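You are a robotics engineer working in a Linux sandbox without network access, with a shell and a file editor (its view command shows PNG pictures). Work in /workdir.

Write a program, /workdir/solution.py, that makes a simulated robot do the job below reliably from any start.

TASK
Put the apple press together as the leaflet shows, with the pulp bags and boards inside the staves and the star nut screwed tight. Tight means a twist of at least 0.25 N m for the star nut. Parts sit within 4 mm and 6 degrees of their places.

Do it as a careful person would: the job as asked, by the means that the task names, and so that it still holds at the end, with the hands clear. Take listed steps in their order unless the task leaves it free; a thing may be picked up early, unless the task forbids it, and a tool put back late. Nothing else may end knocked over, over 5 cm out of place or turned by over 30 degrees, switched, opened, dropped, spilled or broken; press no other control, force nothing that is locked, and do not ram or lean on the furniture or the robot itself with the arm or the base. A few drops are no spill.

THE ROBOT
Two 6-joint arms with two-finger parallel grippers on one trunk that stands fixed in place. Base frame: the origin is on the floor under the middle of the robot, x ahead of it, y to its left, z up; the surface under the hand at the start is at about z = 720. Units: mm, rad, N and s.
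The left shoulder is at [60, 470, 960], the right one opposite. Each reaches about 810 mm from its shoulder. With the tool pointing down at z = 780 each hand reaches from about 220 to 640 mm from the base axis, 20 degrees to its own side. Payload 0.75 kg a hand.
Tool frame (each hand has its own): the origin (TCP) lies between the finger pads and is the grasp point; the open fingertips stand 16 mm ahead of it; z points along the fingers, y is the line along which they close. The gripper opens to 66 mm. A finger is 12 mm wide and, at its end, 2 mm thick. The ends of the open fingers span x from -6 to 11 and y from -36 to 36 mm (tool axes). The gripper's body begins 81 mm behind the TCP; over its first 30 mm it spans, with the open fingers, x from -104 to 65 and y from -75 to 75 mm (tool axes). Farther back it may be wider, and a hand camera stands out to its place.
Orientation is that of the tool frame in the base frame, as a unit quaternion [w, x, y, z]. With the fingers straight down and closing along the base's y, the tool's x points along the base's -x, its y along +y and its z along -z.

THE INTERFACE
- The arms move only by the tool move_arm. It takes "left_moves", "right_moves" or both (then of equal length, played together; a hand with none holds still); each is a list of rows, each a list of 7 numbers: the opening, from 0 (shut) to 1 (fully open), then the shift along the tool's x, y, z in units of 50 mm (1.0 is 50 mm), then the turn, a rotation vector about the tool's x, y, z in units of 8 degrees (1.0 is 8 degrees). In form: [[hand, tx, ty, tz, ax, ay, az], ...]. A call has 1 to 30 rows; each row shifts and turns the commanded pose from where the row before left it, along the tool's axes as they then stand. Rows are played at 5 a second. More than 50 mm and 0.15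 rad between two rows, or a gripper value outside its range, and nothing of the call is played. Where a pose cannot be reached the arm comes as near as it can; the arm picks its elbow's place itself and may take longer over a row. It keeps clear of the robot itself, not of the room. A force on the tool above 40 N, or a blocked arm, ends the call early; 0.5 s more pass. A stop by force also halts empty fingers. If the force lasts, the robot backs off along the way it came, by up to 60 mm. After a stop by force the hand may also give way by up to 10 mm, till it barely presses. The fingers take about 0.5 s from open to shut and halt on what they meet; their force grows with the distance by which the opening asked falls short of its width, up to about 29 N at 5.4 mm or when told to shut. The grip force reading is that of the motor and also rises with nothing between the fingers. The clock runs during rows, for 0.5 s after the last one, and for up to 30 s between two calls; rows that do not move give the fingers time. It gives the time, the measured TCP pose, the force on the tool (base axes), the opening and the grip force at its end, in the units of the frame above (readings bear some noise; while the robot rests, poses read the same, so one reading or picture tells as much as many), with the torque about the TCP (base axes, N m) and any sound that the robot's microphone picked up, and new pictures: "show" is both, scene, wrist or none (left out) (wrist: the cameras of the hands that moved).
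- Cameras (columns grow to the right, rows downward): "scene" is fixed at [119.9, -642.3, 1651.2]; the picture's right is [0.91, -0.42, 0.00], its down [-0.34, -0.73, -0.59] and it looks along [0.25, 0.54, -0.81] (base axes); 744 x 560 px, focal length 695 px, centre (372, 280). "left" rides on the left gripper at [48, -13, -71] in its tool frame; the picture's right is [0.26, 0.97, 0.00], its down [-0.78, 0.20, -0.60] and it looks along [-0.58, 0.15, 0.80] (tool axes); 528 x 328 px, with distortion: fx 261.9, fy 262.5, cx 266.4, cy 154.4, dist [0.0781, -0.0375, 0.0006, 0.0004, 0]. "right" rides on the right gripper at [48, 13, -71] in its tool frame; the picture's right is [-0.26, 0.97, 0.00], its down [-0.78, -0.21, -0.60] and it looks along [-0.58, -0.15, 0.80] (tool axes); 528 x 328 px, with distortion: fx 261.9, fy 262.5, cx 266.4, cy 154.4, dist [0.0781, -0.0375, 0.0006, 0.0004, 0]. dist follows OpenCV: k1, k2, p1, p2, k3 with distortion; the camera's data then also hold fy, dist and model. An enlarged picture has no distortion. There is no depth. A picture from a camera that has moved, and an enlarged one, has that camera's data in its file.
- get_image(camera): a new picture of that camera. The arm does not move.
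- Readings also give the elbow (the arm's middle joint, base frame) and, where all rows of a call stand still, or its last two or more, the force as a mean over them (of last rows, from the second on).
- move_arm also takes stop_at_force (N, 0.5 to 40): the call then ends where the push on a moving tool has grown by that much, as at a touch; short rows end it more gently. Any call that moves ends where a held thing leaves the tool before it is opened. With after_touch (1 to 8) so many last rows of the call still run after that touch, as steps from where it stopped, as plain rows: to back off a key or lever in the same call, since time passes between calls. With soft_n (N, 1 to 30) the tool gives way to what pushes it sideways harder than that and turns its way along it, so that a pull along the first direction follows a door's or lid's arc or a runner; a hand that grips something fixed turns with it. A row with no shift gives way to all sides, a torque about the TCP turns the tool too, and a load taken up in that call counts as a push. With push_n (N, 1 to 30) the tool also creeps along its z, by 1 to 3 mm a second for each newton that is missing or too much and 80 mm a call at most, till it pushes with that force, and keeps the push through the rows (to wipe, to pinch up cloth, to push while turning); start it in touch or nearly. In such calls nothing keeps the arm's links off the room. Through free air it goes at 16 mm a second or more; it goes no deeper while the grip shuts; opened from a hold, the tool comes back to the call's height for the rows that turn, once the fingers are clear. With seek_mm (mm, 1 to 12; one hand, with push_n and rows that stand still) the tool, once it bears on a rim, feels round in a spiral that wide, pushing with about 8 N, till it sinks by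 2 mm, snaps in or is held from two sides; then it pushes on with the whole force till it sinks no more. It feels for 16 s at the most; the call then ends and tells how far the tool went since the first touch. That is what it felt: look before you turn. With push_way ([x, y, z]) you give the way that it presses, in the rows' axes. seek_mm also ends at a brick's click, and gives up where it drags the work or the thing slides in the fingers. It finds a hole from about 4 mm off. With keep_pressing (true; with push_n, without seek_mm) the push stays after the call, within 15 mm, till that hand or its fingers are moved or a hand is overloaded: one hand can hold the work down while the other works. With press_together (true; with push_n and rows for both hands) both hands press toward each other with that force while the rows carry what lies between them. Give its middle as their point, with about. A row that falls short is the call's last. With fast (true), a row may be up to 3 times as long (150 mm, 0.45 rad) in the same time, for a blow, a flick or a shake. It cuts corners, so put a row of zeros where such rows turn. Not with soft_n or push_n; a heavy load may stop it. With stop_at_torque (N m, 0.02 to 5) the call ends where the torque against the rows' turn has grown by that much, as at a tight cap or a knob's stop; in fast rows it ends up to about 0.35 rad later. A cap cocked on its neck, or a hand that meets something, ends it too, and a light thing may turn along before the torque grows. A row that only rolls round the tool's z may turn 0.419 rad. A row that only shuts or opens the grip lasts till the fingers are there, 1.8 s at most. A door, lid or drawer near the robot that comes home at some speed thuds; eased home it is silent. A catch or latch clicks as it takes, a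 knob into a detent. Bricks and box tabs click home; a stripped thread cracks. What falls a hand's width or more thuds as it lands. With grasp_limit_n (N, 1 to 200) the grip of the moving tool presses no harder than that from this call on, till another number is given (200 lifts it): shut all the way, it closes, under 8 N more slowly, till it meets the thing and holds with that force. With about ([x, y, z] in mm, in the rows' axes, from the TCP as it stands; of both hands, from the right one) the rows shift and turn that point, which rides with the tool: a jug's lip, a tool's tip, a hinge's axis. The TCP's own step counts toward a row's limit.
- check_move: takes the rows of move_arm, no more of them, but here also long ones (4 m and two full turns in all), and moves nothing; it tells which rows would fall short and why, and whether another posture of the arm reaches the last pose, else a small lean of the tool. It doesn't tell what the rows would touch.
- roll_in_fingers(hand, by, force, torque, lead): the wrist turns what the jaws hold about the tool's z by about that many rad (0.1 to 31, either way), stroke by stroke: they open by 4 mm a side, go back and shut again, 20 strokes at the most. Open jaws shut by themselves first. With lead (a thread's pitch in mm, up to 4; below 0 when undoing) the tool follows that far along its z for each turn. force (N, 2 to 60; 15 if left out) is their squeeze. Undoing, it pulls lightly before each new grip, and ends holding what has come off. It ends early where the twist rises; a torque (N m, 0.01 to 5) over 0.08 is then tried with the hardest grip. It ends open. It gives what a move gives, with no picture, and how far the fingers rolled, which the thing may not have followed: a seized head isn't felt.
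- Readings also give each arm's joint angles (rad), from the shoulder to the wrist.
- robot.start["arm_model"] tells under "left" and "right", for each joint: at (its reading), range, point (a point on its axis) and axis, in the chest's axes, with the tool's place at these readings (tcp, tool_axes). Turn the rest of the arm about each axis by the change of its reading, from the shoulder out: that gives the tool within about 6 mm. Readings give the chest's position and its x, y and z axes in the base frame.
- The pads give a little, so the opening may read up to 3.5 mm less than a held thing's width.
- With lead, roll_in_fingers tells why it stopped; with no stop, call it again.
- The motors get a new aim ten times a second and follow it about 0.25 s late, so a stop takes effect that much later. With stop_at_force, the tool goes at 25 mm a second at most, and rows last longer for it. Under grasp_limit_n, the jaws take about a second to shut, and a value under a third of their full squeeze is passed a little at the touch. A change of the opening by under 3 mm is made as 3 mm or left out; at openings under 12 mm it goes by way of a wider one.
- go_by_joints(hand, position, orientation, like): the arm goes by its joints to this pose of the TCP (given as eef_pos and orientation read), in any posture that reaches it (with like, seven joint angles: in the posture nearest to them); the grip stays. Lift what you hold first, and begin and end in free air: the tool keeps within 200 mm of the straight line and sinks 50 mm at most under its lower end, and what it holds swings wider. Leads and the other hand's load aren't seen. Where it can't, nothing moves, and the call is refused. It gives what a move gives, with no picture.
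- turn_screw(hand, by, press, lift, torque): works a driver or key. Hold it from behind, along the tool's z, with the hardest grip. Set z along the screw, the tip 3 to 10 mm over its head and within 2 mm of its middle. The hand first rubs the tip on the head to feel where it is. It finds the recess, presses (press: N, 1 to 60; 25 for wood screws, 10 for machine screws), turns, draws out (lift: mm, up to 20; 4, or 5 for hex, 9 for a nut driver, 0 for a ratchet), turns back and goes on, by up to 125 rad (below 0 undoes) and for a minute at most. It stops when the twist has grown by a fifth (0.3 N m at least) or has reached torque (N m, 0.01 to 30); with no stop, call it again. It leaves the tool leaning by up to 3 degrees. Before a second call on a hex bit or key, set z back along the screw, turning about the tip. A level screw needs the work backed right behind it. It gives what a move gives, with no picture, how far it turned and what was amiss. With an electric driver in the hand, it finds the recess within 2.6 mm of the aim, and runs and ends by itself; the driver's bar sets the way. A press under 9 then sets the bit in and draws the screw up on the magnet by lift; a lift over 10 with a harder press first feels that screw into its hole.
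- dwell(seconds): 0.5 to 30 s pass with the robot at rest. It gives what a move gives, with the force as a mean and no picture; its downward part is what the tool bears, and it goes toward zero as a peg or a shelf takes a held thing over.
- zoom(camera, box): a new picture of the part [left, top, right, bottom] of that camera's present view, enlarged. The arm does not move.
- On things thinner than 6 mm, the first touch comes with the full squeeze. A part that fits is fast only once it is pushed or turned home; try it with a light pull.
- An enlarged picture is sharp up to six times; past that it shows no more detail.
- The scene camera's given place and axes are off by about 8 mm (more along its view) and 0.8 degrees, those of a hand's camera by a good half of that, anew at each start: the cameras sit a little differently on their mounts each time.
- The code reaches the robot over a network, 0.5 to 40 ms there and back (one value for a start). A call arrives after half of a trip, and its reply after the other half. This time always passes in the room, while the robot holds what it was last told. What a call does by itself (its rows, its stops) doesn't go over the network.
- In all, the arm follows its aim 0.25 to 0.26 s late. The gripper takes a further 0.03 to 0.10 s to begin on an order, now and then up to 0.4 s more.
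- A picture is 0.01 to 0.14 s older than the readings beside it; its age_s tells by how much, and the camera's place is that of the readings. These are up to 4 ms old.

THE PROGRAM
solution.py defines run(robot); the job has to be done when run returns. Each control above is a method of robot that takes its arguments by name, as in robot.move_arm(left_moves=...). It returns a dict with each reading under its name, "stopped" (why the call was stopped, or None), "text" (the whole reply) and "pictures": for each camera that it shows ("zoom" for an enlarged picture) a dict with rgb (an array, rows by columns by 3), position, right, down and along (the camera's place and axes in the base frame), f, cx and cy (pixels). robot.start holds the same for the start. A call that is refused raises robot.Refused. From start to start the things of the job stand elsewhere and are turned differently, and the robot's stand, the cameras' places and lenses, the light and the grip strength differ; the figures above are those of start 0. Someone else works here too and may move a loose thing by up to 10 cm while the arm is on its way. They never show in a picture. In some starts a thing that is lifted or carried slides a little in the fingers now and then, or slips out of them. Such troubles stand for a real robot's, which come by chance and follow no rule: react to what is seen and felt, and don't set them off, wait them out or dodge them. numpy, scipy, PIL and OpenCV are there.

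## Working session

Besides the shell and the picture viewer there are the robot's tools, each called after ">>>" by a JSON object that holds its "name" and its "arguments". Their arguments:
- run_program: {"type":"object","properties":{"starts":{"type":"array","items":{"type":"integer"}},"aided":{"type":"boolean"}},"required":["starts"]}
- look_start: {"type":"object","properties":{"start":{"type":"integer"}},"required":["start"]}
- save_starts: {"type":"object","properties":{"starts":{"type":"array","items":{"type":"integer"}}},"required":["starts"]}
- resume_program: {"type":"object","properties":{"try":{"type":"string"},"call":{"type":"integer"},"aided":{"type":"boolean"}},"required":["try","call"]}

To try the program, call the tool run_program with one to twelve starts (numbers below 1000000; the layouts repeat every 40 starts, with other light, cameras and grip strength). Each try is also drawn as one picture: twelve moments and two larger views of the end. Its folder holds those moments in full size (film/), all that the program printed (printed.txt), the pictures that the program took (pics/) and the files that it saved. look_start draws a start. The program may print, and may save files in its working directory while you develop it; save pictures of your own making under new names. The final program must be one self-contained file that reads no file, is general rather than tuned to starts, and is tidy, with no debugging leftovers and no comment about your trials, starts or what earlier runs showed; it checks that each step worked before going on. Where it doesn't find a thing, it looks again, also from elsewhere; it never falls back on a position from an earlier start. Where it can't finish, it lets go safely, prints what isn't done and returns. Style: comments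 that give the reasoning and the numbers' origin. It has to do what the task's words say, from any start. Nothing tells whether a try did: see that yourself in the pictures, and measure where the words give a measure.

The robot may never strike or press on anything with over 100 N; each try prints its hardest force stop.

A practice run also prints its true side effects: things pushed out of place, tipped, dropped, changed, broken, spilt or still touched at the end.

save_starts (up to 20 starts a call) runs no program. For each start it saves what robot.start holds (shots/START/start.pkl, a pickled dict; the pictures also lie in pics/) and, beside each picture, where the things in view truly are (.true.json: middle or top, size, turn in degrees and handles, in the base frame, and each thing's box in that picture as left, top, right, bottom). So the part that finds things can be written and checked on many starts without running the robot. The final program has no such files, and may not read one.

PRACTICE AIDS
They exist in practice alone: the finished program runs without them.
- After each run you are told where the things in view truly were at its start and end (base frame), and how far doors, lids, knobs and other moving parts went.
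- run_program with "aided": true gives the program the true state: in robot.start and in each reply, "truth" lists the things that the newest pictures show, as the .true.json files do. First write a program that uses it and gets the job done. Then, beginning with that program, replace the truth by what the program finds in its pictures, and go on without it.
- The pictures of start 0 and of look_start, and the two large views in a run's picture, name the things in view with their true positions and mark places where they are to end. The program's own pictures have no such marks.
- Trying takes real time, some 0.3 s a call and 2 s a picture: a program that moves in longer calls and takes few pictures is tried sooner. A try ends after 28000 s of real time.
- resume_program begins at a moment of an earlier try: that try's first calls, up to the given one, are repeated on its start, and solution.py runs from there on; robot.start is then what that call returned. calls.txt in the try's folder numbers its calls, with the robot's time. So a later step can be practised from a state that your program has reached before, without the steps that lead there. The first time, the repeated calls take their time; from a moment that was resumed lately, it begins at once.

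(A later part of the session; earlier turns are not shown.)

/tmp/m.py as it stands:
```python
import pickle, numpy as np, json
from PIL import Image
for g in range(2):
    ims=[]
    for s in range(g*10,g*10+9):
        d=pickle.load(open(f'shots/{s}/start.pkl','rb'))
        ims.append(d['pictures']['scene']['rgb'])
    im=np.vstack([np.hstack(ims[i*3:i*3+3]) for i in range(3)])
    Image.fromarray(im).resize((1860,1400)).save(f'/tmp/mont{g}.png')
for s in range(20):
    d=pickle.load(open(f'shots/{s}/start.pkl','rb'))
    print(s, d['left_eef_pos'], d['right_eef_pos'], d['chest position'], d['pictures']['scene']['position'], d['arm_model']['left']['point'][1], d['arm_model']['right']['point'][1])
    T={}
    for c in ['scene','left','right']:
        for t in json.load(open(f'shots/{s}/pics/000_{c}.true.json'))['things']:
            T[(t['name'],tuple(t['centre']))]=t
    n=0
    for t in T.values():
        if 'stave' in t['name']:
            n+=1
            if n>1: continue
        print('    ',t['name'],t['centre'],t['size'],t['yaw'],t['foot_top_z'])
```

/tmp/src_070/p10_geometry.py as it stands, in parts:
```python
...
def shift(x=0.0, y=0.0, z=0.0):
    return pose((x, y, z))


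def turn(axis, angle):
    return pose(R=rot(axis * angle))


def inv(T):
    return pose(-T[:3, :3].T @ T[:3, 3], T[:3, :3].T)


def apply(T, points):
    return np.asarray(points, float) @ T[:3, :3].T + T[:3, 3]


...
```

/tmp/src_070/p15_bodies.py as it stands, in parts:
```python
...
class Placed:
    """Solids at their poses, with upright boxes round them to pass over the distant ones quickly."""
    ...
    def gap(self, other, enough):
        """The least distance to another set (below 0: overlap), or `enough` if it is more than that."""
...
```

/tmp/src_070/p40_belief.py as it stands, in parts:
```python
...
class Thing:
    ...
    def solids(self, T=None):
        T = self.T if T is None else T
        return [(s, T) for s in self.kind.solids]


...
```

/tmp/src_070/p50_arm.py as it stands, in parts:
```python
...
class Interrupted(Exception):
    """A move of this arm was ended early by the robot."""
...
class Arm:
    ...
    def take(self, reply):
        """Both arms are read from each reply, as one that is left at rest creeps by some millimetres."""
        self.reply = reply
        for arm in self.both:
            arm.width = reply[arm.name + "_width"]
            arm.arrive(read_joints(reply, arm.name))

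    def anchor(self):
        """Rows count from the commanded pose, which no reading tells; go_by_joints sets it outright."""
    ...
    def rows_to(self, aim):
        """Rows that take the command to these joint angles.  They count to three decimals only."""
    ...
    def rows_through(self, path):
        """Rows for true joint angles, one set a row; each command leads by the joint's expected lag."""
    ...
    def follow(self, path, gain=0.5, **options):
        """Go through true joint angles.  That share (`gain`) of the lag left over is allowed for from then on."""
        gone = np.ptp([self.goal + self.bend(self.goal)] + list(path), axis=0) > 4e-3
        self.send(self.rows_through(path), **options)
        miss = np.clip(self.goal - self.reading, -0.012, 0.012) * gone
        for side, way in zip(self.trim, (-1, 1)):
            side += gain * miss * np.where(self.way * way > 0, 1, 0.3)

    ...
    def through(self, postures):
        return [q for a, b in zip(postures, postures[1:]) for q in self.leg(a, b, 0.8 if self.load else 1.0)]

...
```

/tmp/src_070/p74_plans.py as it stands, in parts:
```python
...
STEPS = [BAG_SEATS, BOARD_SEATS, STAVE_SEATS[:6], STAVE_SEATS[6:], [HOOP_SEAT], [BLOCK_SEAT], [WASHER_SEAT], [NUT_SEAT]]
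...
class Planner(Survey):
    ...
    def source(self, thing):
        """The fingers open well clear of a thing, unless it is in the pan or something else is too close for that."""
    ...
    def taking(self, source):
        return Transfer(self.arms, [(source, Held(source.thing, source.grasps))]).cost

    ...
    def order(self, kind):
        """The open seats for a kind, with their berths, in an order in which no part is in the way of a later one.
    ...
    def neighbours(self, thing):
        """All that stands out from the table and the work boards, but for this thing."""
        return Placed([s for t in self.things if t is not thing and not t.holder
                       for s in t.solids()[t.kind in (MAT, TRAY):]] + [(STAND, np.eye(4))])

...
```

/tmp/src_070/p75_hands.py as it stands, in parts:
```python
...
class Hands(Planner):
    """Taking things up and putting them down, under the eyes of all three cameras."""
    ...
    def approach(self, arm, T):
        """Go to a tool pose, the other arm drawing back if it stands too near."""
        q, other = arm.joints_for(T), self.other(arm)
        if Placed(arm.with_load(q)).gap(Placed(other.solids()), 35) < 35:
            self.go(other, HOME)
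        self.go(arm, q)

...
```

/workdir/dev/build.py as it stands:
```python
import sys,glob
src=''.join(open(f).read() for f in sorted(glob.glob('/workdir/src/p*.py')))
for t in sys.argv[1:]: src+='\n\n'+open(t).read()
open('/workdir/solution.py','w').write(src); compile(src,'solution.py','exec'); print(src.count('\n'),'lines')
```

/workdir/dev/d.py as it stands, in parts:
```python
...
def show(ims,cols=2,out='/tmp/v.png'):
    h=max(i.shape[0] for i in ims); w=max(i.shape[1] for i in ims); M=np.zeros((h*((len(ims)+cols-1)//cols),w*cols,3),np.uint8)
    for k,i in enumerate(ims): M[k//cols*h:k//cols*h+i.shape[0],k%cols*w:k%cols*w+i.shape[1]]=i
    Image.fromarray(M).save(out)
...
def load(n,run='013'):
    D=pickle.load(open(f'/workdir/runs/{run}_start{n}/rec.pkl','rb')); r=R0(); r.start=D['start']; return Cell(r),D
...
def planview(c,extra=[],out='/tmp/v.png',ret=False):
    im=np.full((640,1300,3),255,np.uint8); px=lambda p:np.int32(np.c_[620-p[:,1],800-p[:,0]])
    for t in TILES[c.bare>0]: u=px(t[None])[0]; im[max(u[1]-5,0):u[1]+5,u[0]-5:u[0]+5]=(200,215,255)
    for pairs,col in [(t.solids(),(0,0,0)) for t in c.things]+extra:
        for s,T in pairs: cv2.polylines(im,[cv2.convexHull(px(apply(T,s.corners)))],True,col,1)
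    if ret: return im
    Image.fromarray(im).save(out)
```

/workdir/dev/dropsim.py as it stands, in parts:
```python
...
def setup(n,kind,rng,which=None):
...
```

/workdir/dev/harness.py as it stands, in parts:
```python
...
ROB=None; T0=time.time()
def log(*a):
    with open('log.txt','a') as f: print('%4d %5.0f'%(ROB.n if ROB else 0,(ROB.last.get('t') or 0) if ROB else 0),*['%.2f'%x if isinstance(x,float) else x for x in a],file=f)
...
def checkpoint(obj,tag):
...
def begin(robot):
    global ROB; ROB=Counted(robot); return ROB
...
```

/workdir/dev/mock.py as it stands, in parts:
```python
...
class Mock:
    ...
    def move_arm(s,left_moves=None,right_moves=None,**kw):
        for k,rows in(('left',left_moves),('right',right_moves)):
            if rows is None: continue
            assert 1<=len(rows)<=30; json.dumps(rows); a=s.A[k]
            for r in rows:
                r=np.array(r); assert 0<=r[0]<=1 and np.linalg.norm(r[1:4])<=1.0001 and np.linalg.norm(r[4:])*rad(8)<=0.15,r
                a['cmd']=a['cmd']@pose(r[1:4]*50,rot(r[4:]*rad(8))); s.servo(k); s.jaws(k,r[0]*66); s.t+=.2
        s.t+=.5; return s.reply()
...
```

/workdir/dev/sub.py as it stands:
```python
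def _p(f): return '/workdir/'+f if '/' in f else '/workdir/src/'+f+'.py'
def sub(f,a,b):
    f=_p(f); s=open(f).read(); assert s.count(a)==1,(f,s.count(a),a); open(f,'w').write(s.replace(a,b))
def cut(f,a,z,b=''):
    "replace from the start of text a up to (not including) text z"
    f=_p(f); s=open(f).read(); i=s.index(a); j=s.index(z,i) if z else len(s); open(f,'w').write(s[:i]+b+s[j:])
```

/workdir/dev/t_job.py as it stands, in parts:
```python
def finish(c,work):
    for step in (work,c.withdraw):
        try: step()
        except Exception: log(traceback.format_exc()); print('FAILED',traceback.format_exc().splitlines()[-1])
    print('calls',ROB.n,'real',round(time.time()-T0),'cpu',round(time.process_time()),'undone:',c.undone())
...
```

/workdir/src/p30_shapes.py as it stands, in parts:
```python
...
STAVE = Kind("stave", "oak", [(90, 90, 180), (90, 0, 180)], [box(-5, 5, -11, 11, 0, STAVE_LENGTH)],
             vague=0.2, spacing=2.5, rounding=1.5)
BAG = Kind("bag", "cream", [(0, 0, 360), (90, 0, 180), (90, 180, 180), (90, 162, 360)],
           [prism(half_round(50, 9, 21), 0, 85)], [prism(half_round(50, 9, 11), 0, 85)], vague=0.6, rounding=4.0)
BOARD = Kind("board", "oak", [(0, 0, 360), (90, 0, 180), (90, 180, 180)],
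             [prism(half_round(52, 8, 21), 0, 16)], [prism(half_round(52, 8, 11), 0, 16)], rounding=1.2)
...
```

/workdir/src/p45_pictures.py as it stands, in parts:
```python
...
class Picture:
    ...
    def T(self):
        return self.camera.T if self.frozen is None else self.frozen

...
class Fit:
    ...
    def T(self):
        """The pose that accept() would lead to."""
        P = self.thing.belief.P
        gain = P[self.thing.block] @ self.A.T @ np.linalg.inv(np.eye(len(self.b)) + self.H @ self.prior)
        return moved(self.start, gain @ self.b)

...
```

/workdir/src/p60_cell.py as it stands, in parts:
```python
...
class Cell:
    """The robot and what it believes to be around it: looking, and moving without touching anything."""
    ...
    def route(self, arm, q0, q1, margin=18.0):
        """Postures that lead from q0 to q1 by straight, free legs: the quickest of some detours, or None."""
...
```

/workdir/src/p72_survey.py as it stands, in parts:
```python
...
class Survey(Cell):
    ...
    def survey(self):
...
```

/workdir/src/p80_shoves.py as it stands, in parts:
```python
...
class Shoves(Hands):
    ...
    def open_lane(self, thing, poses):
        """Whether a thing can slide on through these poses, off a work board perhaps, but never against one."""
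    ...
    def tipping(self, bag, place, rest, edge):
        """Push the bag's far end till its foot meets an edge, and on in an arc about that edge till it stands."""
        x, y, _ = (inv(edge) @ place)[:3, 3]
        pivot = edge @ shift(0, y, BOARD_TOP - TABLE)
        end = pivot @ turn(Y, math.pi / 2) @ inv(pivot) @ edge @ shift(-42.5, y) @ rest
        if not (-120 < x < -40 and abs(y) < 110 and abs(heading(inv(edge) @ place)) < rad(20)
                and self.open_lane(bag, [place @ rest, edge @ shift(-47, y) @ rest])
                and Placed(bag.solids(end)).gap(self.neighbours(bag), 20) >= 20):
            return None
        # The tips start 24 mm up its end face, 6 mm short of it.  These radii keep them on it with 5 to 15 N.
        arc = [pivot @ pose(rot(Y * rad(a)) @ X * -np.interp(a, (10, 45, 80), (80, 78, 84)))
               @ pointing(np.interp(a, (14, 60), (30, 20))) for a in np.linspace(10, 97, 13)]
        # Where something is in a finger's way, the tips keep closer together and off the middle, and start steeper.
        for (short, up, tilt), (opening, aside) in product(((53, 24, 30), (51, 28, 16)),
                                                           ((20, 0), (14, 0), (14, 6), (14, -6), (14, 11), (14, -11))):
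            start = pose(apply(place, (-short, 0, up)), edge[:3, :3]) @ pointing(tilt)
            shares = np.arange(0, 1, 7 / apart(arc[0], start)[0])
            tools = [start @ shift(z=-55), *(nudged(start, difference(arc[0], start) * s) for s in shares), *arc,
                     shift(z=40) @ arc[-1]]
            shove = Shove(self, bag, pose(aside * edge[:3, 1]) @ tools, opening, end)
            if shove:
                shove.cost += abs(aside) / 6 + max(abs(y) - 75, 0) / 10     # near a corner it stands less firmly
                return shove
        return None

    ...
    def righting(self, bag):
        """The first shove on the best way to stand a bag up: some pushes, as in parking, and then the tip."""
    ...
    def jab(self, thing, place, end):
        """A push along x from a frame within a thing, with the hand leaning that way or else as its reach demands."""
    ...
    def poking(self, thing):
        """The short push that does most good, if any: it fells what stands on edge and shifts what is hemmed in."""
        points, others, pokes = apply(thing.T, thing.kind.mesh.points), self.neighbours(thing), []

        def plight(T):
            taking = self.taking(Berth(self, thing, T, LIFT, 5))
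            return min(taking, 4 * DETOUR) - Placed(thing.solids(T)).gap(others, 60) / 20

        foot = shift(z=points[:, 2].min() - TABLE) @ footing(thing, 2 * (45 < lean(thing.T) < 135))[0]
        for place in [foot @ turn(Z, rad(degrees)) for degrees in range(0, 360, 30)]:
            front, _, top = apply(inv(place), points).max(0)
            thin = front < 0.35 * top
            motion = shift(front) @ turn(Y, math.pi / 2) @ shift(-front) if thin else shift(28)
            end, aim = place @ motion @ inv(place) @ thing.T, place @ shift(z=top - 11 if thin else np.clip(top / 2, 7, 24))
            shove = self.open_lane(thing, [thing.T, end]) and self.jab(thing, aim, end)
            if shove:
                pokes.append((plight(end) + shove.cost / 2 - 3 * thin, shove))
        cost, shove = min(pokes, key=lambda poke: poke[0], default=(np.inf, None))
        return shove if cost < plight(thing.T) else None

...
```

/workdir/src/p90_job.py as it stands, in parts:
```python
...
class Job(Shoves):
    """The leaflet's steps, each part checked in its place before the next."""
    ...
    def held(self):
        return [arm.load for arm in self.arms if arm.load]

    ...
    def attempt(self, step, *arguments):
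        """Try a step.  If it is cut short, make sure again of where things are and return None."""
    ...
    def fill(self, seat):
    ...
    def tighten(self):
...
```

```bash
cd /workdir; cat dev/m.py | head -80; cat dev/dropsim.py; cat dev/lg.sh dev/mk.sh dev/t_res.py
```

```text
# usage: python dev/m.py START  -> runs solution.py on the mock in /tmp/mock
import sys,os,shutil; n=int(sys.argv[1]); wd=f'/tmp/mock{n}'; shutil.rmtree(wd,ignore_errors=True); os.makedirs(wd); os.chdir(wd)
exec(compile(open('/workdir/solution.py').read(),'/workdir/solution.py','exec')); exec(open('/workdir/dev/mock.py').read())
COL.update(beech=(190,150,108),cream=(215,195,160))
K={k.name:k for k in list(globals().values()) if isinstance(k,Kind)}; lay=[]
for k,T in pickle.load(open(f'/workdir/dev/lay/{n}.pkl','rb')): lay.append((K[k],T))
P=[T for k,T in lay if k is PAN][0]; R=[T for k,T in lay if k is TRAY][0]
lay+=[(Kind('pan','red',[],[box(-4,4,-112,-92,22,32)]),P),(Kind('mat','beech',[],[box(-60,250,-135,135,-9,0)]),R)]
run(Mock(n,lay))
# planner only: python dev/dropsim.py KIND N seed -> can a part dropped anywhere be brought to its seat?
exec(open('/workdir/dev/d.py').read())
CKS=dict(zip((0,1,3,5,6,7,12,14,15,18),(101,98,158,90,100,101,94,98,96,95)))
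def setup(n,kind,rng,which=None):
    c=loadjob(f'066_start{n}/ck_{CKS[n]}.pkl')
    for k in dict.fromkeys(st[0].kind for st in STEPS):
        c.later=c.order(k) if k is kind else {s:0 for st in STEPS for s in st if s.kind is k}
        seats=list(c.later); m=rng.integers(len(seats)) if k is kind else len(seats)
        for s in seats[:m]: th=c.loose(k)[rng.integers(len(c.loose(k)))]; th.put(c.pan.T@s.local,spread(1,1),c.pan); th.seat=s
        if k is kind: seat=seats[m]; c.later={}; break
    th=c.loose(kind)[0]; c.things=[t for t in c.things if t.kind is not kind or t.seat or t is th or kind is STAVE]
    for _ in range(2000):
        rest=kind.rests[rng.choice(which) if which else rng.integers(len(kind.rests))][0]
        p=(th.middle+(c.pan.middle-th.middle)*rng.uniform()**2)[:2]+rng.normal(size=2)*40
        place=shift(*p)@turn(Z,rng.uniform(0,7)); lv=c.level_under(kind,place,rest,.3)
        if lv and Placed(th.solids(shift(z=lv)@place@rest)).gap(c.neighbours(th),1)>=0: break
    th.local=shift(z=lv)@place@rest
    return c,th,seat
def solve(c,th,seat):
    out=''; stops=0
    for k in range(14):
        f=None
        if not th.holder and not c.handy(th):
            for rem in (c.coaxing,c.hindrance,c.poking):
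                f=rem(th)
                if f: break
        try:
            if isinstance(f,Thing): f.local=c.park(c.source(f),[f.kind.rests[0][0]]).goal; out+='A'; continue
            if f: th.local=f.end; out+='s' if rem==c.coaxing else 'p'; continue
            t=c.plan(seat,[th],DETOUR*3**min(stops,3))
        except Stuck: return out+'X'
        for a in c.arms: a.load=None
        th.put(t.goal,spread(1,1)); stops+=1
        if t.target.seat: return out+'!'
        out+='t'
        if not t.target.way:
            a=t.arm; q=a.joints_for(t.goal@t.grasp); a.arrive(q-a.bend(q)); a.arrive(q-a.bend(a.reading)); a.width=t.width-1; a.load=th; th.put(a.tool@inv(t.grasp),spread(1,1),a); out+='h'
    return out+'X'
if __name__=='__main__':
    kind=globals()[sys.argv[1]]; N=int(sys.argv[2]); seed=int(sys.argv[3]); which=[int(a) for a in sys.argv[4:]]; res=[]; ims=[]
    for i in range(N):
        n=list(CKS)[i%10]; c,th,seat=setup(n,kind,np.random.default_rng(seed*1000+i),which); T0=th.T; t0=time.time(); r=solve(c,th,seat); res.append(r)
        if r[-1]=='X':
            print(i,'layout',n,r,apply(T0,kind.mesh.middle).round(),'lean %.0f'%lean(T0),'%.0fs'%(time.time()-t0),flush=True)
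            ims.append(label(cv2.resize(planview(c,[(th.solids(T0),(255,0,0)),(th.solids(),(0,160,0))],ret=True)[:,150:1200],None,fx=.45,fy=.45,interpolation=cv2.INTER_AREA),i))
    print(kind.name,sum(r[-1]=='!' for r in res),'of',N,' '.join(res))
    if ims: show(ims[:9],3,f'/tmp/drop_{sys.argv[1]}.png')
#!/bin/bash
# dev/lg.sh RUN FROM TO [all]
awk -v a=$2 -v b=$3 '$1+0>=a && $1+0<=b && $1 ~ /^[0-9]+$/' /workdir/runs/$1/log.txt | { if [ -z "$4" ]; then grep -vE "  fit|bring|sink|CHECKP"; else cat; fi; } | sed -E 's/ +/ /g; s/\[ /[/g; s/^ ([0-9]+) [0-9]+ /\1 /' | cut -c1-190
#!/bin/bash
# dev/mk.sh 'checkpoint glob' UPTO [tail]
echo "CK='/workdir/runs/$1'; UPTO=$2" > /tmp/ck.py
cd /workdir && python dev/build.py dev/harness.py dev/h_job.py /tmp/ck.py dev/t_res.py $3
# resume: the checkpoint is chosen by matching the robot's readings
import glob
def pick(robot,pattern):
    for f in sorted(glob.glob(pattern),reverse=True):
        c=restore(f)
        if all(np.abs(a.reading-read_joints(robot.start,a.name)).max()<.01 for a in c.arms): log('restored',f); return adopt(c)
    c=adopt(restore(sorted(glob.glob(pattern))[-1])); log('readings differ')
    for a in c.arms: a.take(robot.start); a.anchor()
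    return c
def run(robot):
    r=begin(robot); c=pick(robot,CK)
    try:
        for kind in dict.fromkeys(step[0].kind for step in STEPS[:UPTO]): c.put_in(kind)
    except Exception: log(traceback.format_exc()); print('FAILED',traceback.format_exc().splitlines()[-1])
    print('calls',r.n,'real',round(time.time()-T0),'cpu',round(time.process_time()),'seated',sum(t.seat is not None for t in c.things))
```

```bash
cd /workdir; cat src/p50_arm.py; grep -h -B1 -A3 "STOP.*le[af]" runs/06[5-9]_start*/log.txt | grep -E "STOP|LOST|FOUND" | cut -c1-170 | head -70
```

```text
# -------------------------------------------------------------------- arms

COUNT = 2 * math.pi / 4096      # the joints' readings come in these steps
# How far the links may truly stand from the readings: for good (rad), by their weight (rad per N m),
# changing as the arm moves (rad), and all together (mm).  These make up the "some millimetres and
# 2 to 6 degrees" of the robot's description.
OFFSET_DOUBT = np.radians([1.2, 1.0, 1.0, 3.0, 2.2, 3.0])
SAG_DOUBT = np.radians([0, 0.03, 0.04, 0.35, 0.25, 0])
PLAY_DOUBT = np.array([0.7, 0.8, 0.9, 1.5, 1.5, 1.5]) * 1e-3
BASE_DOUBT = np.array([3.5, 3.5, 3.0])
# How far a joint stops short of its command (rad), measured by moving each way in free air: friction,
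# the friction that comes with the load (per N m), and the give under the load (per N m).
FRICTION = np.array([2.0, 4.0, 8.0, 4.0, 4.0, 2.0]) * 1e-3
LOAD_FRICTION = np.array([0, 1.25, 0, 0, 0, 0]) * 1e-3
DROOP = np.array([0, 2.5, 1.8, 9.0, 9.0, 0]) * 1e-3
ROW_MM, ROW_RAD = 50.0, rad(8)      # the units of a row


class Interrupted(Exception):
    """A move of this arm was ended early by the robot."""

    def __init__(self, arm, why):
        super().__init__(why)
        self.arm = arm


def read_joints(reply, name):
    return np.round(np.delete(reply[name + "_joint angles"], 2) / COUNT) * COUNT


def eased(length):
    """Fractions of a way of `length` full rows, one for each row, starting and ending slowly."""
    n = 1
    while True:
        k = np.arange(n)
        steps = np.minimum(1, np.minimum((k + 1) / 2.5, (n - k) / 3.5))
        if steps.sum() >= length:
            return np.cumsum(steps) / steps.sum()
        n += 1


class Arm:
    """One arm: where it truly is, and how to bring it to a true pose in spite of its soft joints."""

    def __init__(self, robot, belief, name, both):
        self.robot, self.belief, self.name, self.both = robot, belief, name, both
        self.sign = 1 if name == "right" else -1
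        self.errors = np.zeros(27)          # offset, sag, play and rounding of each joint; shift of the whole arm
        self.doubt = np.r_[OFFSET_DOUBT, SAG_DOUBT, PLAY_DOUBT, [0.3 * COUNT] * 6, BASE_DOUBT]
        self.block = belief.join(self, self.doubt)
        self.reading = self.aim = self.goal = read_joints(robot.start, name)
        self.command = forward(self.sign, self.aim)
        self.width, self.opening = robot.start[name + "_width"], FULL_OPENING
        self.reply, self.cached = robot.start, None
        self.load, self.gripped = None, 0.0     # what it holds, and the opening read on taking that
        self.way = np.zeros(6)              # -1 to 1: which way each joint last went
        self.trim = np.zeros((2, 6))        # what the lag was lately seen to be beyond the above, each way
        self.camera = Camera(belief, name, robot.start["pictures"][name], self)

    # Where it is.

    def correct(self, d):
        self.errors = self.errors + d
        self.cached = None

    def bend(self, q):
        """True joint angles less their readings, near the posture q."""
        offset, sag, play = self.errors[:18].reshape(3, 6)
        return offset + sag * weight_torques(self.sign, q) + play

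    def frames_at(self, q):
        return [shift(*self.errors[24:]) @ F for F in link_frames(self.sign, q)]

    def tool_at(self, q):
        return shift(*self.errors[24:]) @ forward(self.sign, q)

    def joints_for(self, T):
        return inverse(self.sign, shift(*-self.errors[24:]) @ T)

    def state(self):
        if self.cached is None:
            q = self.reading + self.bend(self.reading) + self.errors[18:24]
            self.cached = q, self.tool_at(q)
        return self.cached

    @property
    def q(self):
        return self.state()[0]

    @property
    def tool(self):
        return self.state()[1]

    T = tool        # as the carrier of a thing

    def twist(self):
        """How the tool's motion about the base origin depends on the errors."""
        J = joint_twists(self.sign, self.q)
        A = np.zeros((6, len(self.belief.P)))
        A[:, self.block] = np.hstack([J, J * weight_torques(self.sign, self.reading), J, J, np.eye(6, 3)])
        return A

    def arrive(self, reading):
        """Take new joint readings; what was learnt of play and rounding fades with the way gone."""
        travel = np.abs(reading - self.reading)
        keep = np.r_[np.ones(12), np.exp(-(travel + 0.1 * travel.sum()) / 0.5), [travel.sum() < 1e-9] * 6, 1, 1, 1]
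        self.belief.fade(self.block, keep, self.doubt)
        self.errors = self.errors * keep
        self.reading, self.cached = reading, None

    def solids(self, q=None, opening=None):
        return arm_solids(self.frames_at(self.q if q is None else q), self.width if opening is None else opening)

    def with_load(self, q):
        """The solids of the arm in the posture q, and of what it holds."""
        return self.solids(q) + (self.load.solids(self.tool_at(q) @ self.load.local) if self.load else [])

    # How it is moved.

    def lag(self, q, way):
        load = weight_torques(self.sign, q)
        usual = way * (FRICTION + LOAD_FRICTION * np.abs(load)) - DROOP * load
        return usual + self.trim[0] * (1 - way) / 2 + self.trim[1] * (1 + way) / 2

    def take(self, reply):
        """Both arms are read from each reply, as one that is left at rest creeps by some millimetres."""
        self.reply = reply
        for arm in self.both:
            arm.width = reply[arm.name + "_width"]
            arm.arrive(read_joints(reply, arm.name))

    def anchor(self):
        """Rows count from the commanded pose, which no reading tells; go_by_joints sets it outright."""
        self.way = np.zeros(6)
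        self.trim -= self.trim.mean(0)      # what both ways share is the command's drift, which ends here
        self.aim = self.reading + self.lag(self.reading, self.way)
        T = self.command = forward(self.sign, self.aim)
        x, y, z, w = Rotation.from_matrix(T[:3, :3]).as_quat().tolist()
        self.take(self.robot.go_by_joints(hand=self.name, position=T[:3, 3].tolist(), orientation=[w, x, y, z],
                                          like=np.insert(self.aim, 2, 0).tolist()))
        self.goal = self.reading

    def rows_to(self, aim):
        """Rows that take the command to these joint angles.  They count to three decimals only."""
        mm, deg = apart(self.command, forward(self.sign, aim))
        if mm > 48 or deg > 8.3:
            return self.rows_to((self.aim + aim) / 2) + self.rows_to(aim)
        step = inv(self.command) @ forward(self.sign, aim)
        row = np.round(np.r_[step[:3, 3] / ROW_MM, rotvec(step) / ROW_RAD], 3)
        self.aim, self.command = aim, moved(self.command, row * np.repeat([ROW_MM, ROW_RAD], 3))
        return [[self.opening / FULL_OPENING] + row.tolist()]

    def rows_through(self, path):
        """Rows for true joint angles, one set a row; each command leads by the joint's expected lag."""
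        rows = []
        for q in path:
            goal = q - self.bend(q)
            self.way = np.clip(self.way + (goal - self.goal) / 1e-3, -1, 1)
            self.goal = goal
            rows += self.rows_to(goal + self.lag(goal, self.way))
        return rows

    def send(self, rows, **options):
        for k in range(0, len(rows), 30):
            self.take(self.robot.move_arm(**{self.name + "_moves": rows[k:k + 30]}, **options))
            if self.reply["stopped"]:
                why = self.reply["stopped"]
                self.anchor()
                raise Interrupted(self, why)

    def follow(self, path, gain=0.5, **options):
        """Go through true joint angles.  That share (`gain`) of the lag left over is allowed for from then on."""
        gone = np.ptp([self.goal + self.bend(self.goal)] + list(path), axis=0) > 4e-3
        self.send(self.rows_through(path), **options)
        miss = np.clip(self.goal - self.reading, -0.012, 0.012) * gone
        for side, way in zip(self.trim, (-1, 1)):
            side += gain * miss * np.where(self.way * way > 0, 1, 0.3)

    def leg(self, q0, q1, speed=1.0):
        """Joint angles, a row apart, straight from q0 to q1."""
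        frames = forward(self.sign, np.linspace(q0, q1, 7))
        steps = np.array([apart(a, b) for a, b in zip(frames, frames[1:])]).max(0) * 6
        length = max(steps[0] / 44, steps[1] / 7.8, np.abs(q1 - q0).max() / 0.16)
        return list(q0 + eased(length / speed)[:, None] * (q1 - q0))

    def through(self, postures):
        return [q for a, b in zip(postures, postures[1:]) for q in self.leg(a, b, 0.8 if self.load else 1.0)]

    def line(self, A, B, speed=1.0):
        """Joint angles, a row apart, that take the tool straight from pose A to pose B."""
        mm, deg = apart(A, B)
        d = difference(B, A)
        return list(self.joints_for(np.array([nudged(A, d * s) for s in eased(max(mm / 44, deg / 7.8) / speed)])))

    def glide(self, *poses, speed=0.5, **options):
        """Take the tool straight through these poses."""
        poses = [self.tool_at(self.goal + self.bend(self.goal))] + list(poses)
        self.follow([q for A, B in zip(poses, poses[1:]) for q in self.line(A, B, speed)], **options)

    def home_in(self, T, onward):
        """Come to pose T once more, every joint from the side that leads on to the pose `onward`.

        A joint that turns back stands still for a while and then slips, so all first draw back together.
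        """
        q = self.joints_for(T)
        ahead = self.joints_for(onward) - q
        back = np.where(ahead < 0, 1, -1) * np.maximum(np.abs(ahead) * 8 / apart(T, onward)[0], 5e-3)
        self.follow([q + share * back for share in (1, 1, 0.55, 0.2, 0, 0)])

    def nudge(self, *shifts, **options):
        """Shift the command by each of these from where it is now (base axes).  In touch, its lead is a push."""
        T = forward(self.sign, self.aim)
        self.send([row for s in shifts for row in self.rows_to(inverse(self.sign, pose(s) @ T))], **options)
        self.goal = self.reading

    @property
    def lead(self):
        """How far (mm) the command lies below the one that would hold the tool where it is in free air."""
        free = self.reading + self.lag(self.reading, self.way)
        return forward(self.sign, free)[2, 3] - forward(self.sign, self.aim)[2, 3]

    def set_opening(self, mm):
        self.opening = min(mm, FULL_OPENING)
        self.send(self.rows_to(self.aim))

    def pinch(self, width):
        """Shut the fingers.  Returns whether they hold something that wide (they give, so it reads a little less)."""
        self.opening = 0
        self.send(self.rows_to(self.aim) * 3)
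        return -5 < self.width - width < 3

    @property
    def torque(self):
        """N m about the vertical against a clockwise turn of the tool, with the joints' friction."""
        return self.reply[self.name + "_wrist_torque"][2]

    @property
    def dropped(self):
        return self.load is not None and self.width < self.gripped - 5
 197   298 STOP move_arm stopped in row 7 (right hand): the held thing left the tool; the commanded pose is now the measured one
 198   299 LOST board [ 576.4  -350.89  772.84] held
 216   319 STOP move_arm stopped in row 14 (right hand): the held thing left the tool; the commanded pose is now the measured one
 217   320 LOST board [ 518.27 -388.93 1075.83] held
 706   878 STOP move_arm stopped in row 7 (left hand): the held thing left the tool; the commanded pose is now the measured one
 707   878 LOST hoop [440.31 293.38 798.02] held
 764   954 STOP move_arm stopped in row 7 (right hand): the held thing left the tool; the commanded pose is now the measured one
 765   955 LOST block [ 279.13 -272.19  780.03] held
 219   364 STOP move_arm stopped in row 8 (right hand): the held thing left the tool; the commanded pose is now the measured one
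 220   364 LOST bag [ 328.44 -149.74  815.48] held
 282   449 STOP move_arm stopped in row 6 (left hand): the held thing left the tool; the commanded pose is now the measured one
 283   449 LOST bag [374.34  23.43 872.96] held
 134   201 STOP move_arm stopped in row 6 (right hand): the held thing left the tool; the commanded pose is now the measured one
 135   201 LOST bag [ 261.   -493.21  807.02] held
 226     0 LOST pan [525.4   54.69 809.67] 
 227   342 STOP move_arm stopped in row 5 (left hand): the force on the tool passed its limit at 40 N (the readings are from after the stop); the commanded pose is now th
 229   344 LOST pan [525.4   54.69 809.67] 
 250   372 STOP move_arm stopped in row 6 (left hand): the force on the tool passed its limit at 45 N (the readings are from after the stop); the commanded pose is now th
 263   382 STOP move_arm stopped in row 5 (left hand): the force on the tool passed its limit at 40 N (the readings are from after the stop); the commanded pose is now th
 278   395 STOP move_arm stopped in row 8 (left hand): the force on the tool passed its limit at 44 N (the readings are from after the stop); the commanded pose is now th
 347   477 STOP move_arm stopped in row 8 (left hand): the force on the tool passed its limit at 44 N (the readings are from after the stop); the commanded pose is now th
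 365   499 STOP move_arm stopped in row 8 (left hand): the force on the tool passed its limit at 46 N (the readings are from after the stop); the commanded pose is now th
 386   515 STOP move_arm stopped in row 8 (left hand): the force on the tool passed its limit at 44 N (the readings are from after the stop); the commanded pose is now th
 442   584 STOP move_arm stopped in row 4 (left hand): the force on the tool passed its limit at 52 N (the readings are from after the stop); the commanded pose is now th
 457   598 STOP move_arm stopped in row 8 (left hand): the force on the tool passed its limit at 48 N (the readings are from after the stop); the commanded pose is now th
 487   629 STOP move_arm stopped in row 8 (left hand): the force on the tool passed its limit at 40 N (the readings are from after the stop); the commanded pose is now th
 502   644 STOP move_arm stopped in row 8 (left hand): the force on the tool passed its limit at 42 N (the readings are from after the stop); the commanded pose is now th
 562   718 STOP move_arm stopped in row 5 (left hand): the force on the tool passed its limit at 40 N (the readings are from after the stop); the commanded pose is now th
 576   731 STOP move_arm stopped in row 8 (left hand): the force on the tool passed its limit at 45 N (the readings are from after the stop); the commanded pose is now th
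 607   765 STOP move_arm stopped in row 8 (left hand): the force on the tool passed its limit at 48 N (the readings are from after the stop); the commanded pose is now th
 320   465 STOP move_arm stopped in row 4 (left hand): the held thing left the tool; the commanded pose is now the measured one
 321   466 LOST board [524.15  72.63 869.36] held
```

```bash
cd /workdir; cat > /tmp/e.py <<'EOF'
exec(open('/workdir/dev/sub.py').read())
cut('p80_shoves','''            front, _, top = apply(inv(place), points).max(0)
''','''            if shove:
                pokes.append''','''            along, aside, up = apply(inv(place), points).T
            front, top = along.max(), up.max()
            thin = front < 0.35 * top
            motion = shift(front) @ turn(Y, math.pi / 2) @ shift(-front) if thin else shift(28)
            end = place @ motion @ inv(place) @ thing.T
            # What is to slide is met low down or, if something is in the way there, near its top.
            aims = [(0, np.clip(top / 2, 7, 24))] * (not thin) + [(aside[up > top - 3].mean(), top - 11)] * (top > 30)
            shove = self.open_lane(thing, [thing.T, end]) and next(
                filter(None, (self.jab(thing, place @ shift(0, *aim), end) for aim in aims)), None)
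''')
sub('p80_shoves','front, top = along.max(), up.max()','front, top = float(along.max()), float(up.max())')
EOF
python /tmp/e.py
cat > /tmp/b.py <<'EOF'
__name__='x'; exec(open('/workdir/dev/dropsim.py').read())
B=np.load('/tmp/bag30.npy'); ims=[]
for n in (0,1,3,5,6,7):
    c,th,seat=setup(n,BAG,np.random.default_rng(1),[1]); d=c.pan.T[:2,3]-(453,77)
    th.local=shift(*d)@B; T0=th.T; t=time.time()
    print(n,'gap',Placed(th.solids()).gap(c.neighbours(th),10),'taking',c.taking(c.source(th)),end=' ')
    r=c.righting(th); p=c.poking(th); print('right',r and r.cost,'poke',p and (p.cost,p.tools[3][:3,3]),time.time()-t)
    s=r or p
    ims.append(planview(c,[(th.solids(T0),(255,0,0))]+([(th.solids(s.end),(0,160,0))] if s else []),ret=True)[200:,300:1000])
show(ims,3)
EOF
python /tmp/b.py
```

```text
0 gap -8.130355755830465 taking inf right None poke (np.float64(0.19209650984240473), array([350.68, -85.44, 786.9 ])) 0.535991907119751
1 gap -7.8805714477878155 taking inf right None poke (np.float64(0.292541514579443), array([ 494.24, -137.22,  761.02])) 0.39177417755126953
3 gap -8.536245637618265 taking 4.644639792150713 right None poke (np.float64(0.32470918581271246), array([ 438.48, -116.39,  760.15])) 0.43315839767456055
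5 gap -7.97969258195576 taking 1.248583700699616 right None poke None 0.3143808841705322
6 gap -8.669941601492098 taking 4.889648874744439 right None poke None 0.2044053077697754
7 gap -7.7370293610152885 taking 5.685280637452778 right 4.2866856960764235 poke (np.float64(0.5978052221093173), array([436.09, -36.11, 789.9 ])) 0.5122289657592773
```

View /tmp/v.png

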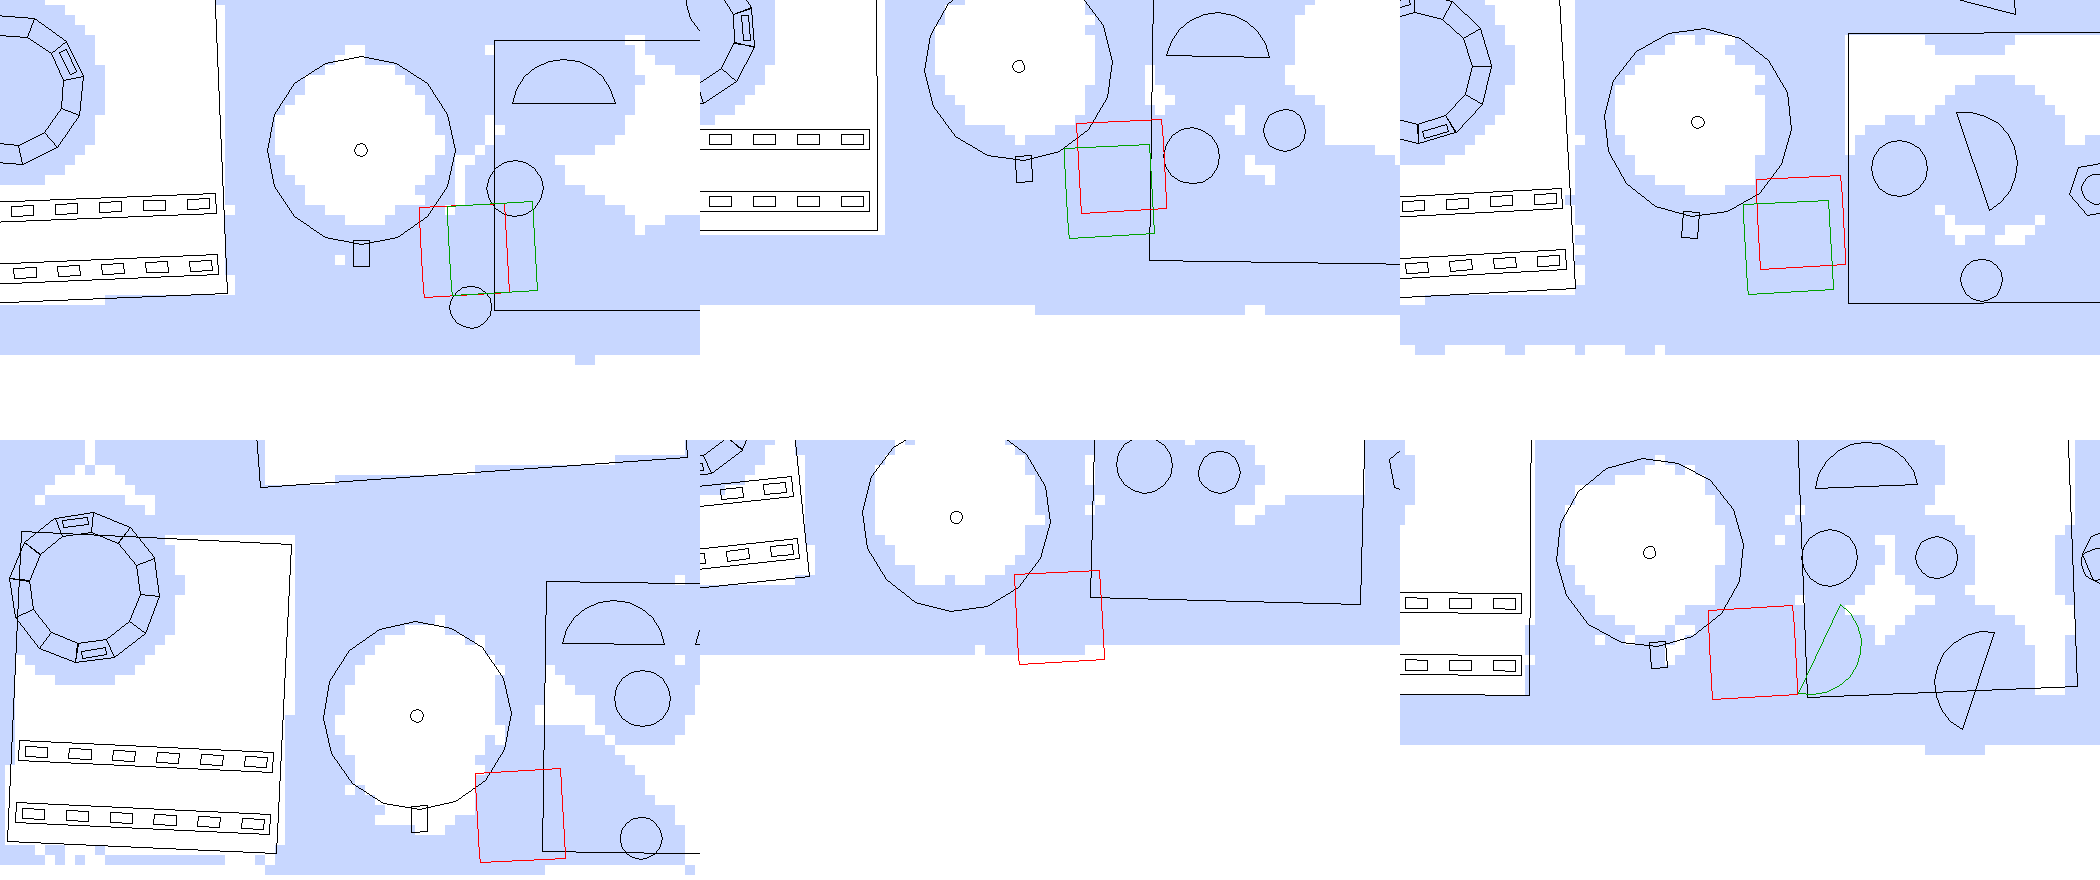

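```bash
cd /workdir; cat > dev/t_drop.py <<'EOF'
# practice only: let parts fall during the carry, to exercise the recovery
class Enough(Exception): pass
D=dict(on=False,kind=None,park=False)
_go=Cell.go
def _dropgo(s,arm,q):
    way=arm.load and D['on'] and arm.load.kind is D['kind'] and s.route(arm,arm.q,q)
    if not way: return _go(s,arm,q)
    qs=arm.through(way); k=min(int(len(qs)*RNG.uniform(.2,.9)),len(qs)-3)
    arm.follow(qs[:k]); D['on']=False; th=arm.load; log('TESTDROP',th.kind.name,th.middle,k,'of',len(qs))
    arm.opening=min(arm.gripped+8,66); arm.take(ROB.move_arm(**{arm.name+'_moves':arm.rows_through(qs[k:k+2])}))
    arm.opening=0; arm.take(ROB.move_arm(**{arm.name+'_moves':arm.rows_to(arm.aim)*3})); arm.anchor()
    raise Interrupted(arm,'test drop')
Cell.go=_dropgo
_dl=Hands.deliver
def _parkdl(s,t,*a):
    if D['park'] and t.target.seat and not D['on']: raise Enough()
    if D['park'] and t.target.seat: s.approach(t.arm,t.target.way[-1]@t.goal@t.grasp); raise Enough()
    return _dl(s,t,*a)
Hands.deliver=_parkdl
_fa2=Job.find_again
def _ckfa(s,th):
    try: _fa2(s,th)
    finally: checkpoint(s,'found '+th.kind.name)
Job.find_again=_ckfa
def work(c):
    for arm in c.arms: arm.anchor()
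    c.survey(); early=RNG.uniform()<EARLY; log('MODE','early' if early else 'late'); res=[]
    for kind in dict.fromkeys(step[0].kind for step in STEPS):
        if early and kind is STAVE: D['park']=True; continue
        c.later=c.order(kind)
        for seat in list(c.later):
            if ROB.n>CAP: print(res); return
            del c.later[seat]; n0=ROB.n; D.update(kind=kind,on=kind is not STAVE and (early or kind not in (BAG,BOARD))); test=D['on']
            try: c.fill(seat); r='ok'
            except Enough:
                r='ok'
                for th in c.held(): c.attempt(c.set_down,th)
            except Stuck as e:
                r='FAIL '+str(e); log(traceback.format_exc()); checkpoint(c,'failed'); D.update(on=False,park=True); early=True
                for th in c.held(): c.attempt(c.set_down,th)
            if test or r!='ok': res.append(f'{kind.name} {n0}-{ROB.n} {r}'); log('RESULT',res[-1])
            if r!='ok' and kind is STAVE: break
    print(res)
    if not D['park']: c.tighten()
def run(robot):
    global RNG
    RNG=np.random.default_rng(int(abs(sum(robot.start['left_eef_pos'])*10))+SEED)
    c=Job(begin(robot)); finish(c,lambda:work(c))
EARLY,CAP,SEED=.6,1150,0
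EOF
python dev/build.py dev/harness.py dev/h_job.py dev/t_drop.py; cat dev/mock.py | sed -n 1,200p | grep -n "def \|held" | head -30; timeout 250 python dev/m.py 0 2>&1 | tail; grep -E "TESTDROP|RESULT|examine|identify|blobs|MODE|Error" /tmp/mock0/log.txt | cut -c1-200 | head -40
```

```text
3396 lines
7:    def __init__(s,n,layout=None,seed=0,err=1.0):
12:            s.A[k]=dict(sg=sg,q=q,cmd=forward(sg,q),w=66.,off=s.rng.normal(size=6)*OFFSET_DOUBT*.7*err,held=None,
16:    def tool(s,k): a=s.A[k]; return forward(a['sg'],a['q']+a['off'])
17:    def reply(s,**kw):
22:    def servo(s,k):
26:        if a['held']: a['held'][0][1]=s.tool(k)@a['held'][1]
27:    def go_by_joints(s,hand,position,orientation,like=None):
29:    def jaws(s,k,w):
31:        if a['held'] and w>a['w']+0.5: a['held']=None
32:        if w<a['w'] and not a['held']:
39:                        if b['held'] and b['held'][0] is th: b['held']=None
40:                    th[1]=T@shift(y=-(ys[ins].min()+ys[ins].max())/2)@inv(T)@th[1]; a['held']=(th,inv(T)@th[1]); a['w']=np.ptp(ys[ins])-1; break
41:        if not a['held']: a['w']=w
42:    def move_arm(s,left_moves=None,right_moves=None,**kw):
50:    def dwell(s,seconds): s.t+=seconds; return s.reply()
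51:    def get_image(s,camera): return s.reply()
52:    def zoom(s,camera,box):
Traceback (most recent call last):
  File "/workdir/dev/m.py", line 9, in <module>
    run(Mock(n,lay))
    ~~~^^^^^^^^^^^^^
  File "/workdir/solution.py", line 3395, in run
    c=Job(begin(robot)); finish(c,lambda:work(c))
                         ^^^^^^
NameError: name 'finish' is not definedgrep: /tmp/mock0/log.txt: No such file or directory
```

```bash
cd /workdir; sed -n 7,50p dev/mock.py
```

```text
    def __init__(s,n,layout=None,seed=0,err=1.0):
        s.start=pickle.load(open(f'/workdir/shots/{n}/start.pkl','rb')); s.rng=np.random.default_rng(seed); s.t=0; s.calls=0; s.A={}; s.hits=[]
        s.tr=json.load(open(f'/workdir/shots/{n}/pics/000_scene.true.json'))['things']; s.start['truth']=s.tr
        for k in('left','right'):
            q=read_joints(s.start,k); sg=1 if k=='right' else -1
            s.A[k]=dict(sg=sg,q=q,cmd=forward(sg,q),w=66.,off=s.rng.normal(size=6)*OFFSET_DOUBT*.7*err,held=None,
                mount=moved(inv(forward(sg,q))@camera_pose(s.start['pictures'][k]),s.rng.normal(size=6)*spread(3,.4)*err))
        s.scene=moved(camera_pose(s.start['pictures']['scene']),s.rng.normal(size=6)*spread(6,.6)*err)
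        s.things=[[k,T.copy()] for k,T in (layout or [])]
    def tool(s,k): a=s.A[k]; return forward(a['sg'],a['q']+a['off'])
    def reply(s,**kw):
        s.calls+=1; r=dict(stopped=None,text='',t=s.t,pictures={},truth=s.tr)
        for k,a in s.A.items():
            r[k+'_joint angles']=np.insert(np.round(a['q']/COUNT)*COUNT,2,0).round(3).tolist(); r[k+'_width']=a['w']; r[k+'_wrist_force']=[0,0,0]; r[k+'_wrist_torque']=[0,0,0]; r[k+'_finger_force']=0
        r.update(kw); return r
    def servo(s,k):
        a=s.A[k]; qc=inverse(a['sg'],a['cmd'])
        if apart(forward(a['sg'],qc),a['cmd'])[0]>1: print('MOCK unreachable',k)
        g=weight_torques(a['sg'],qc); f=(FRICTION+LOAD_FRICTION*abs(g))*1.1; mid=qc+DROOP*g*1.1; a['q']=np.clip(a['q'],mid-f,mid+f)
        if a['held']: a['held'][0][1]=s.tool(k)@a['held'][1]
    def go_by_joints(s,hand,position,orientation,like=None):
        w,x,y,z=orientation; s.A[hand]['cmd']=pose(position,Rotation.from_quat([x,y,z,w]).as_matrix()); s.servo(hand); s.t+=1.5; return s.reply()
    def jaws(s,k,w):
        a=s.A[k]; T=s.tool(k)
        if a['held'] and w>a['w']+0.5: a['held']=None
        if w<a['w'] and not a['held']:
            for th in s.things:
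                if th[0].name in('pan','rack','leaflet','mat','cloth'): continue
                ys=np.arange(-a['w']/2,a['w']/2,0.25); P=apply(inv(th[1])@T,np.c_[0*ys+3,ys,0*ys+11]); ins=np.zeros(len(ys),bool)
                for so in th[0].solids: ins|=((P@so.normals.T-(so.normals*so.quads[:,0]).sum(1))<0).all(1)
                if ins.any() and np.ptp(ys[ins])>w:
                    for b in s.A.values():
                        if b['held'] and b['held'][0] is th: b['held']=None
                    th[1]=T@shift(y=-(ys[ins].min()+ys[ins].max())/2)@inv(T)@th[1]; a['held']=(th,inv(T)@th[1]); a['w']=np.ptp(ys[ins])-1; break
        if not a['held']: a['w']=w
    def move_arm(s,left_moves=None,right_moves=None,**kw):
        for k,rows in(('left',left_moves),('right',right_moves)):
            if rows is None: continue
            assert 1<=len(rows)<=30; json.dumps(rows); a=s.A[k]
            for r in rows:
                r=np.array(r); assert 0<=r[0]<=1 and np.linalg.norm(r[1:4])<=1.0001 and np.linalg.norm(r[4:])*rad(8)<=0.15,r
                a['cmd']=a['cmd']@pose(r[1:4]*50,rot(r[4:]*rad(8))); s.servo(k); s.jaws(k,r[0]*66); s.t+=.2
        s.t+=.5; return s.reply()
    def dwell(s,seconds): s.t+=seconds; return s.reply()
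```

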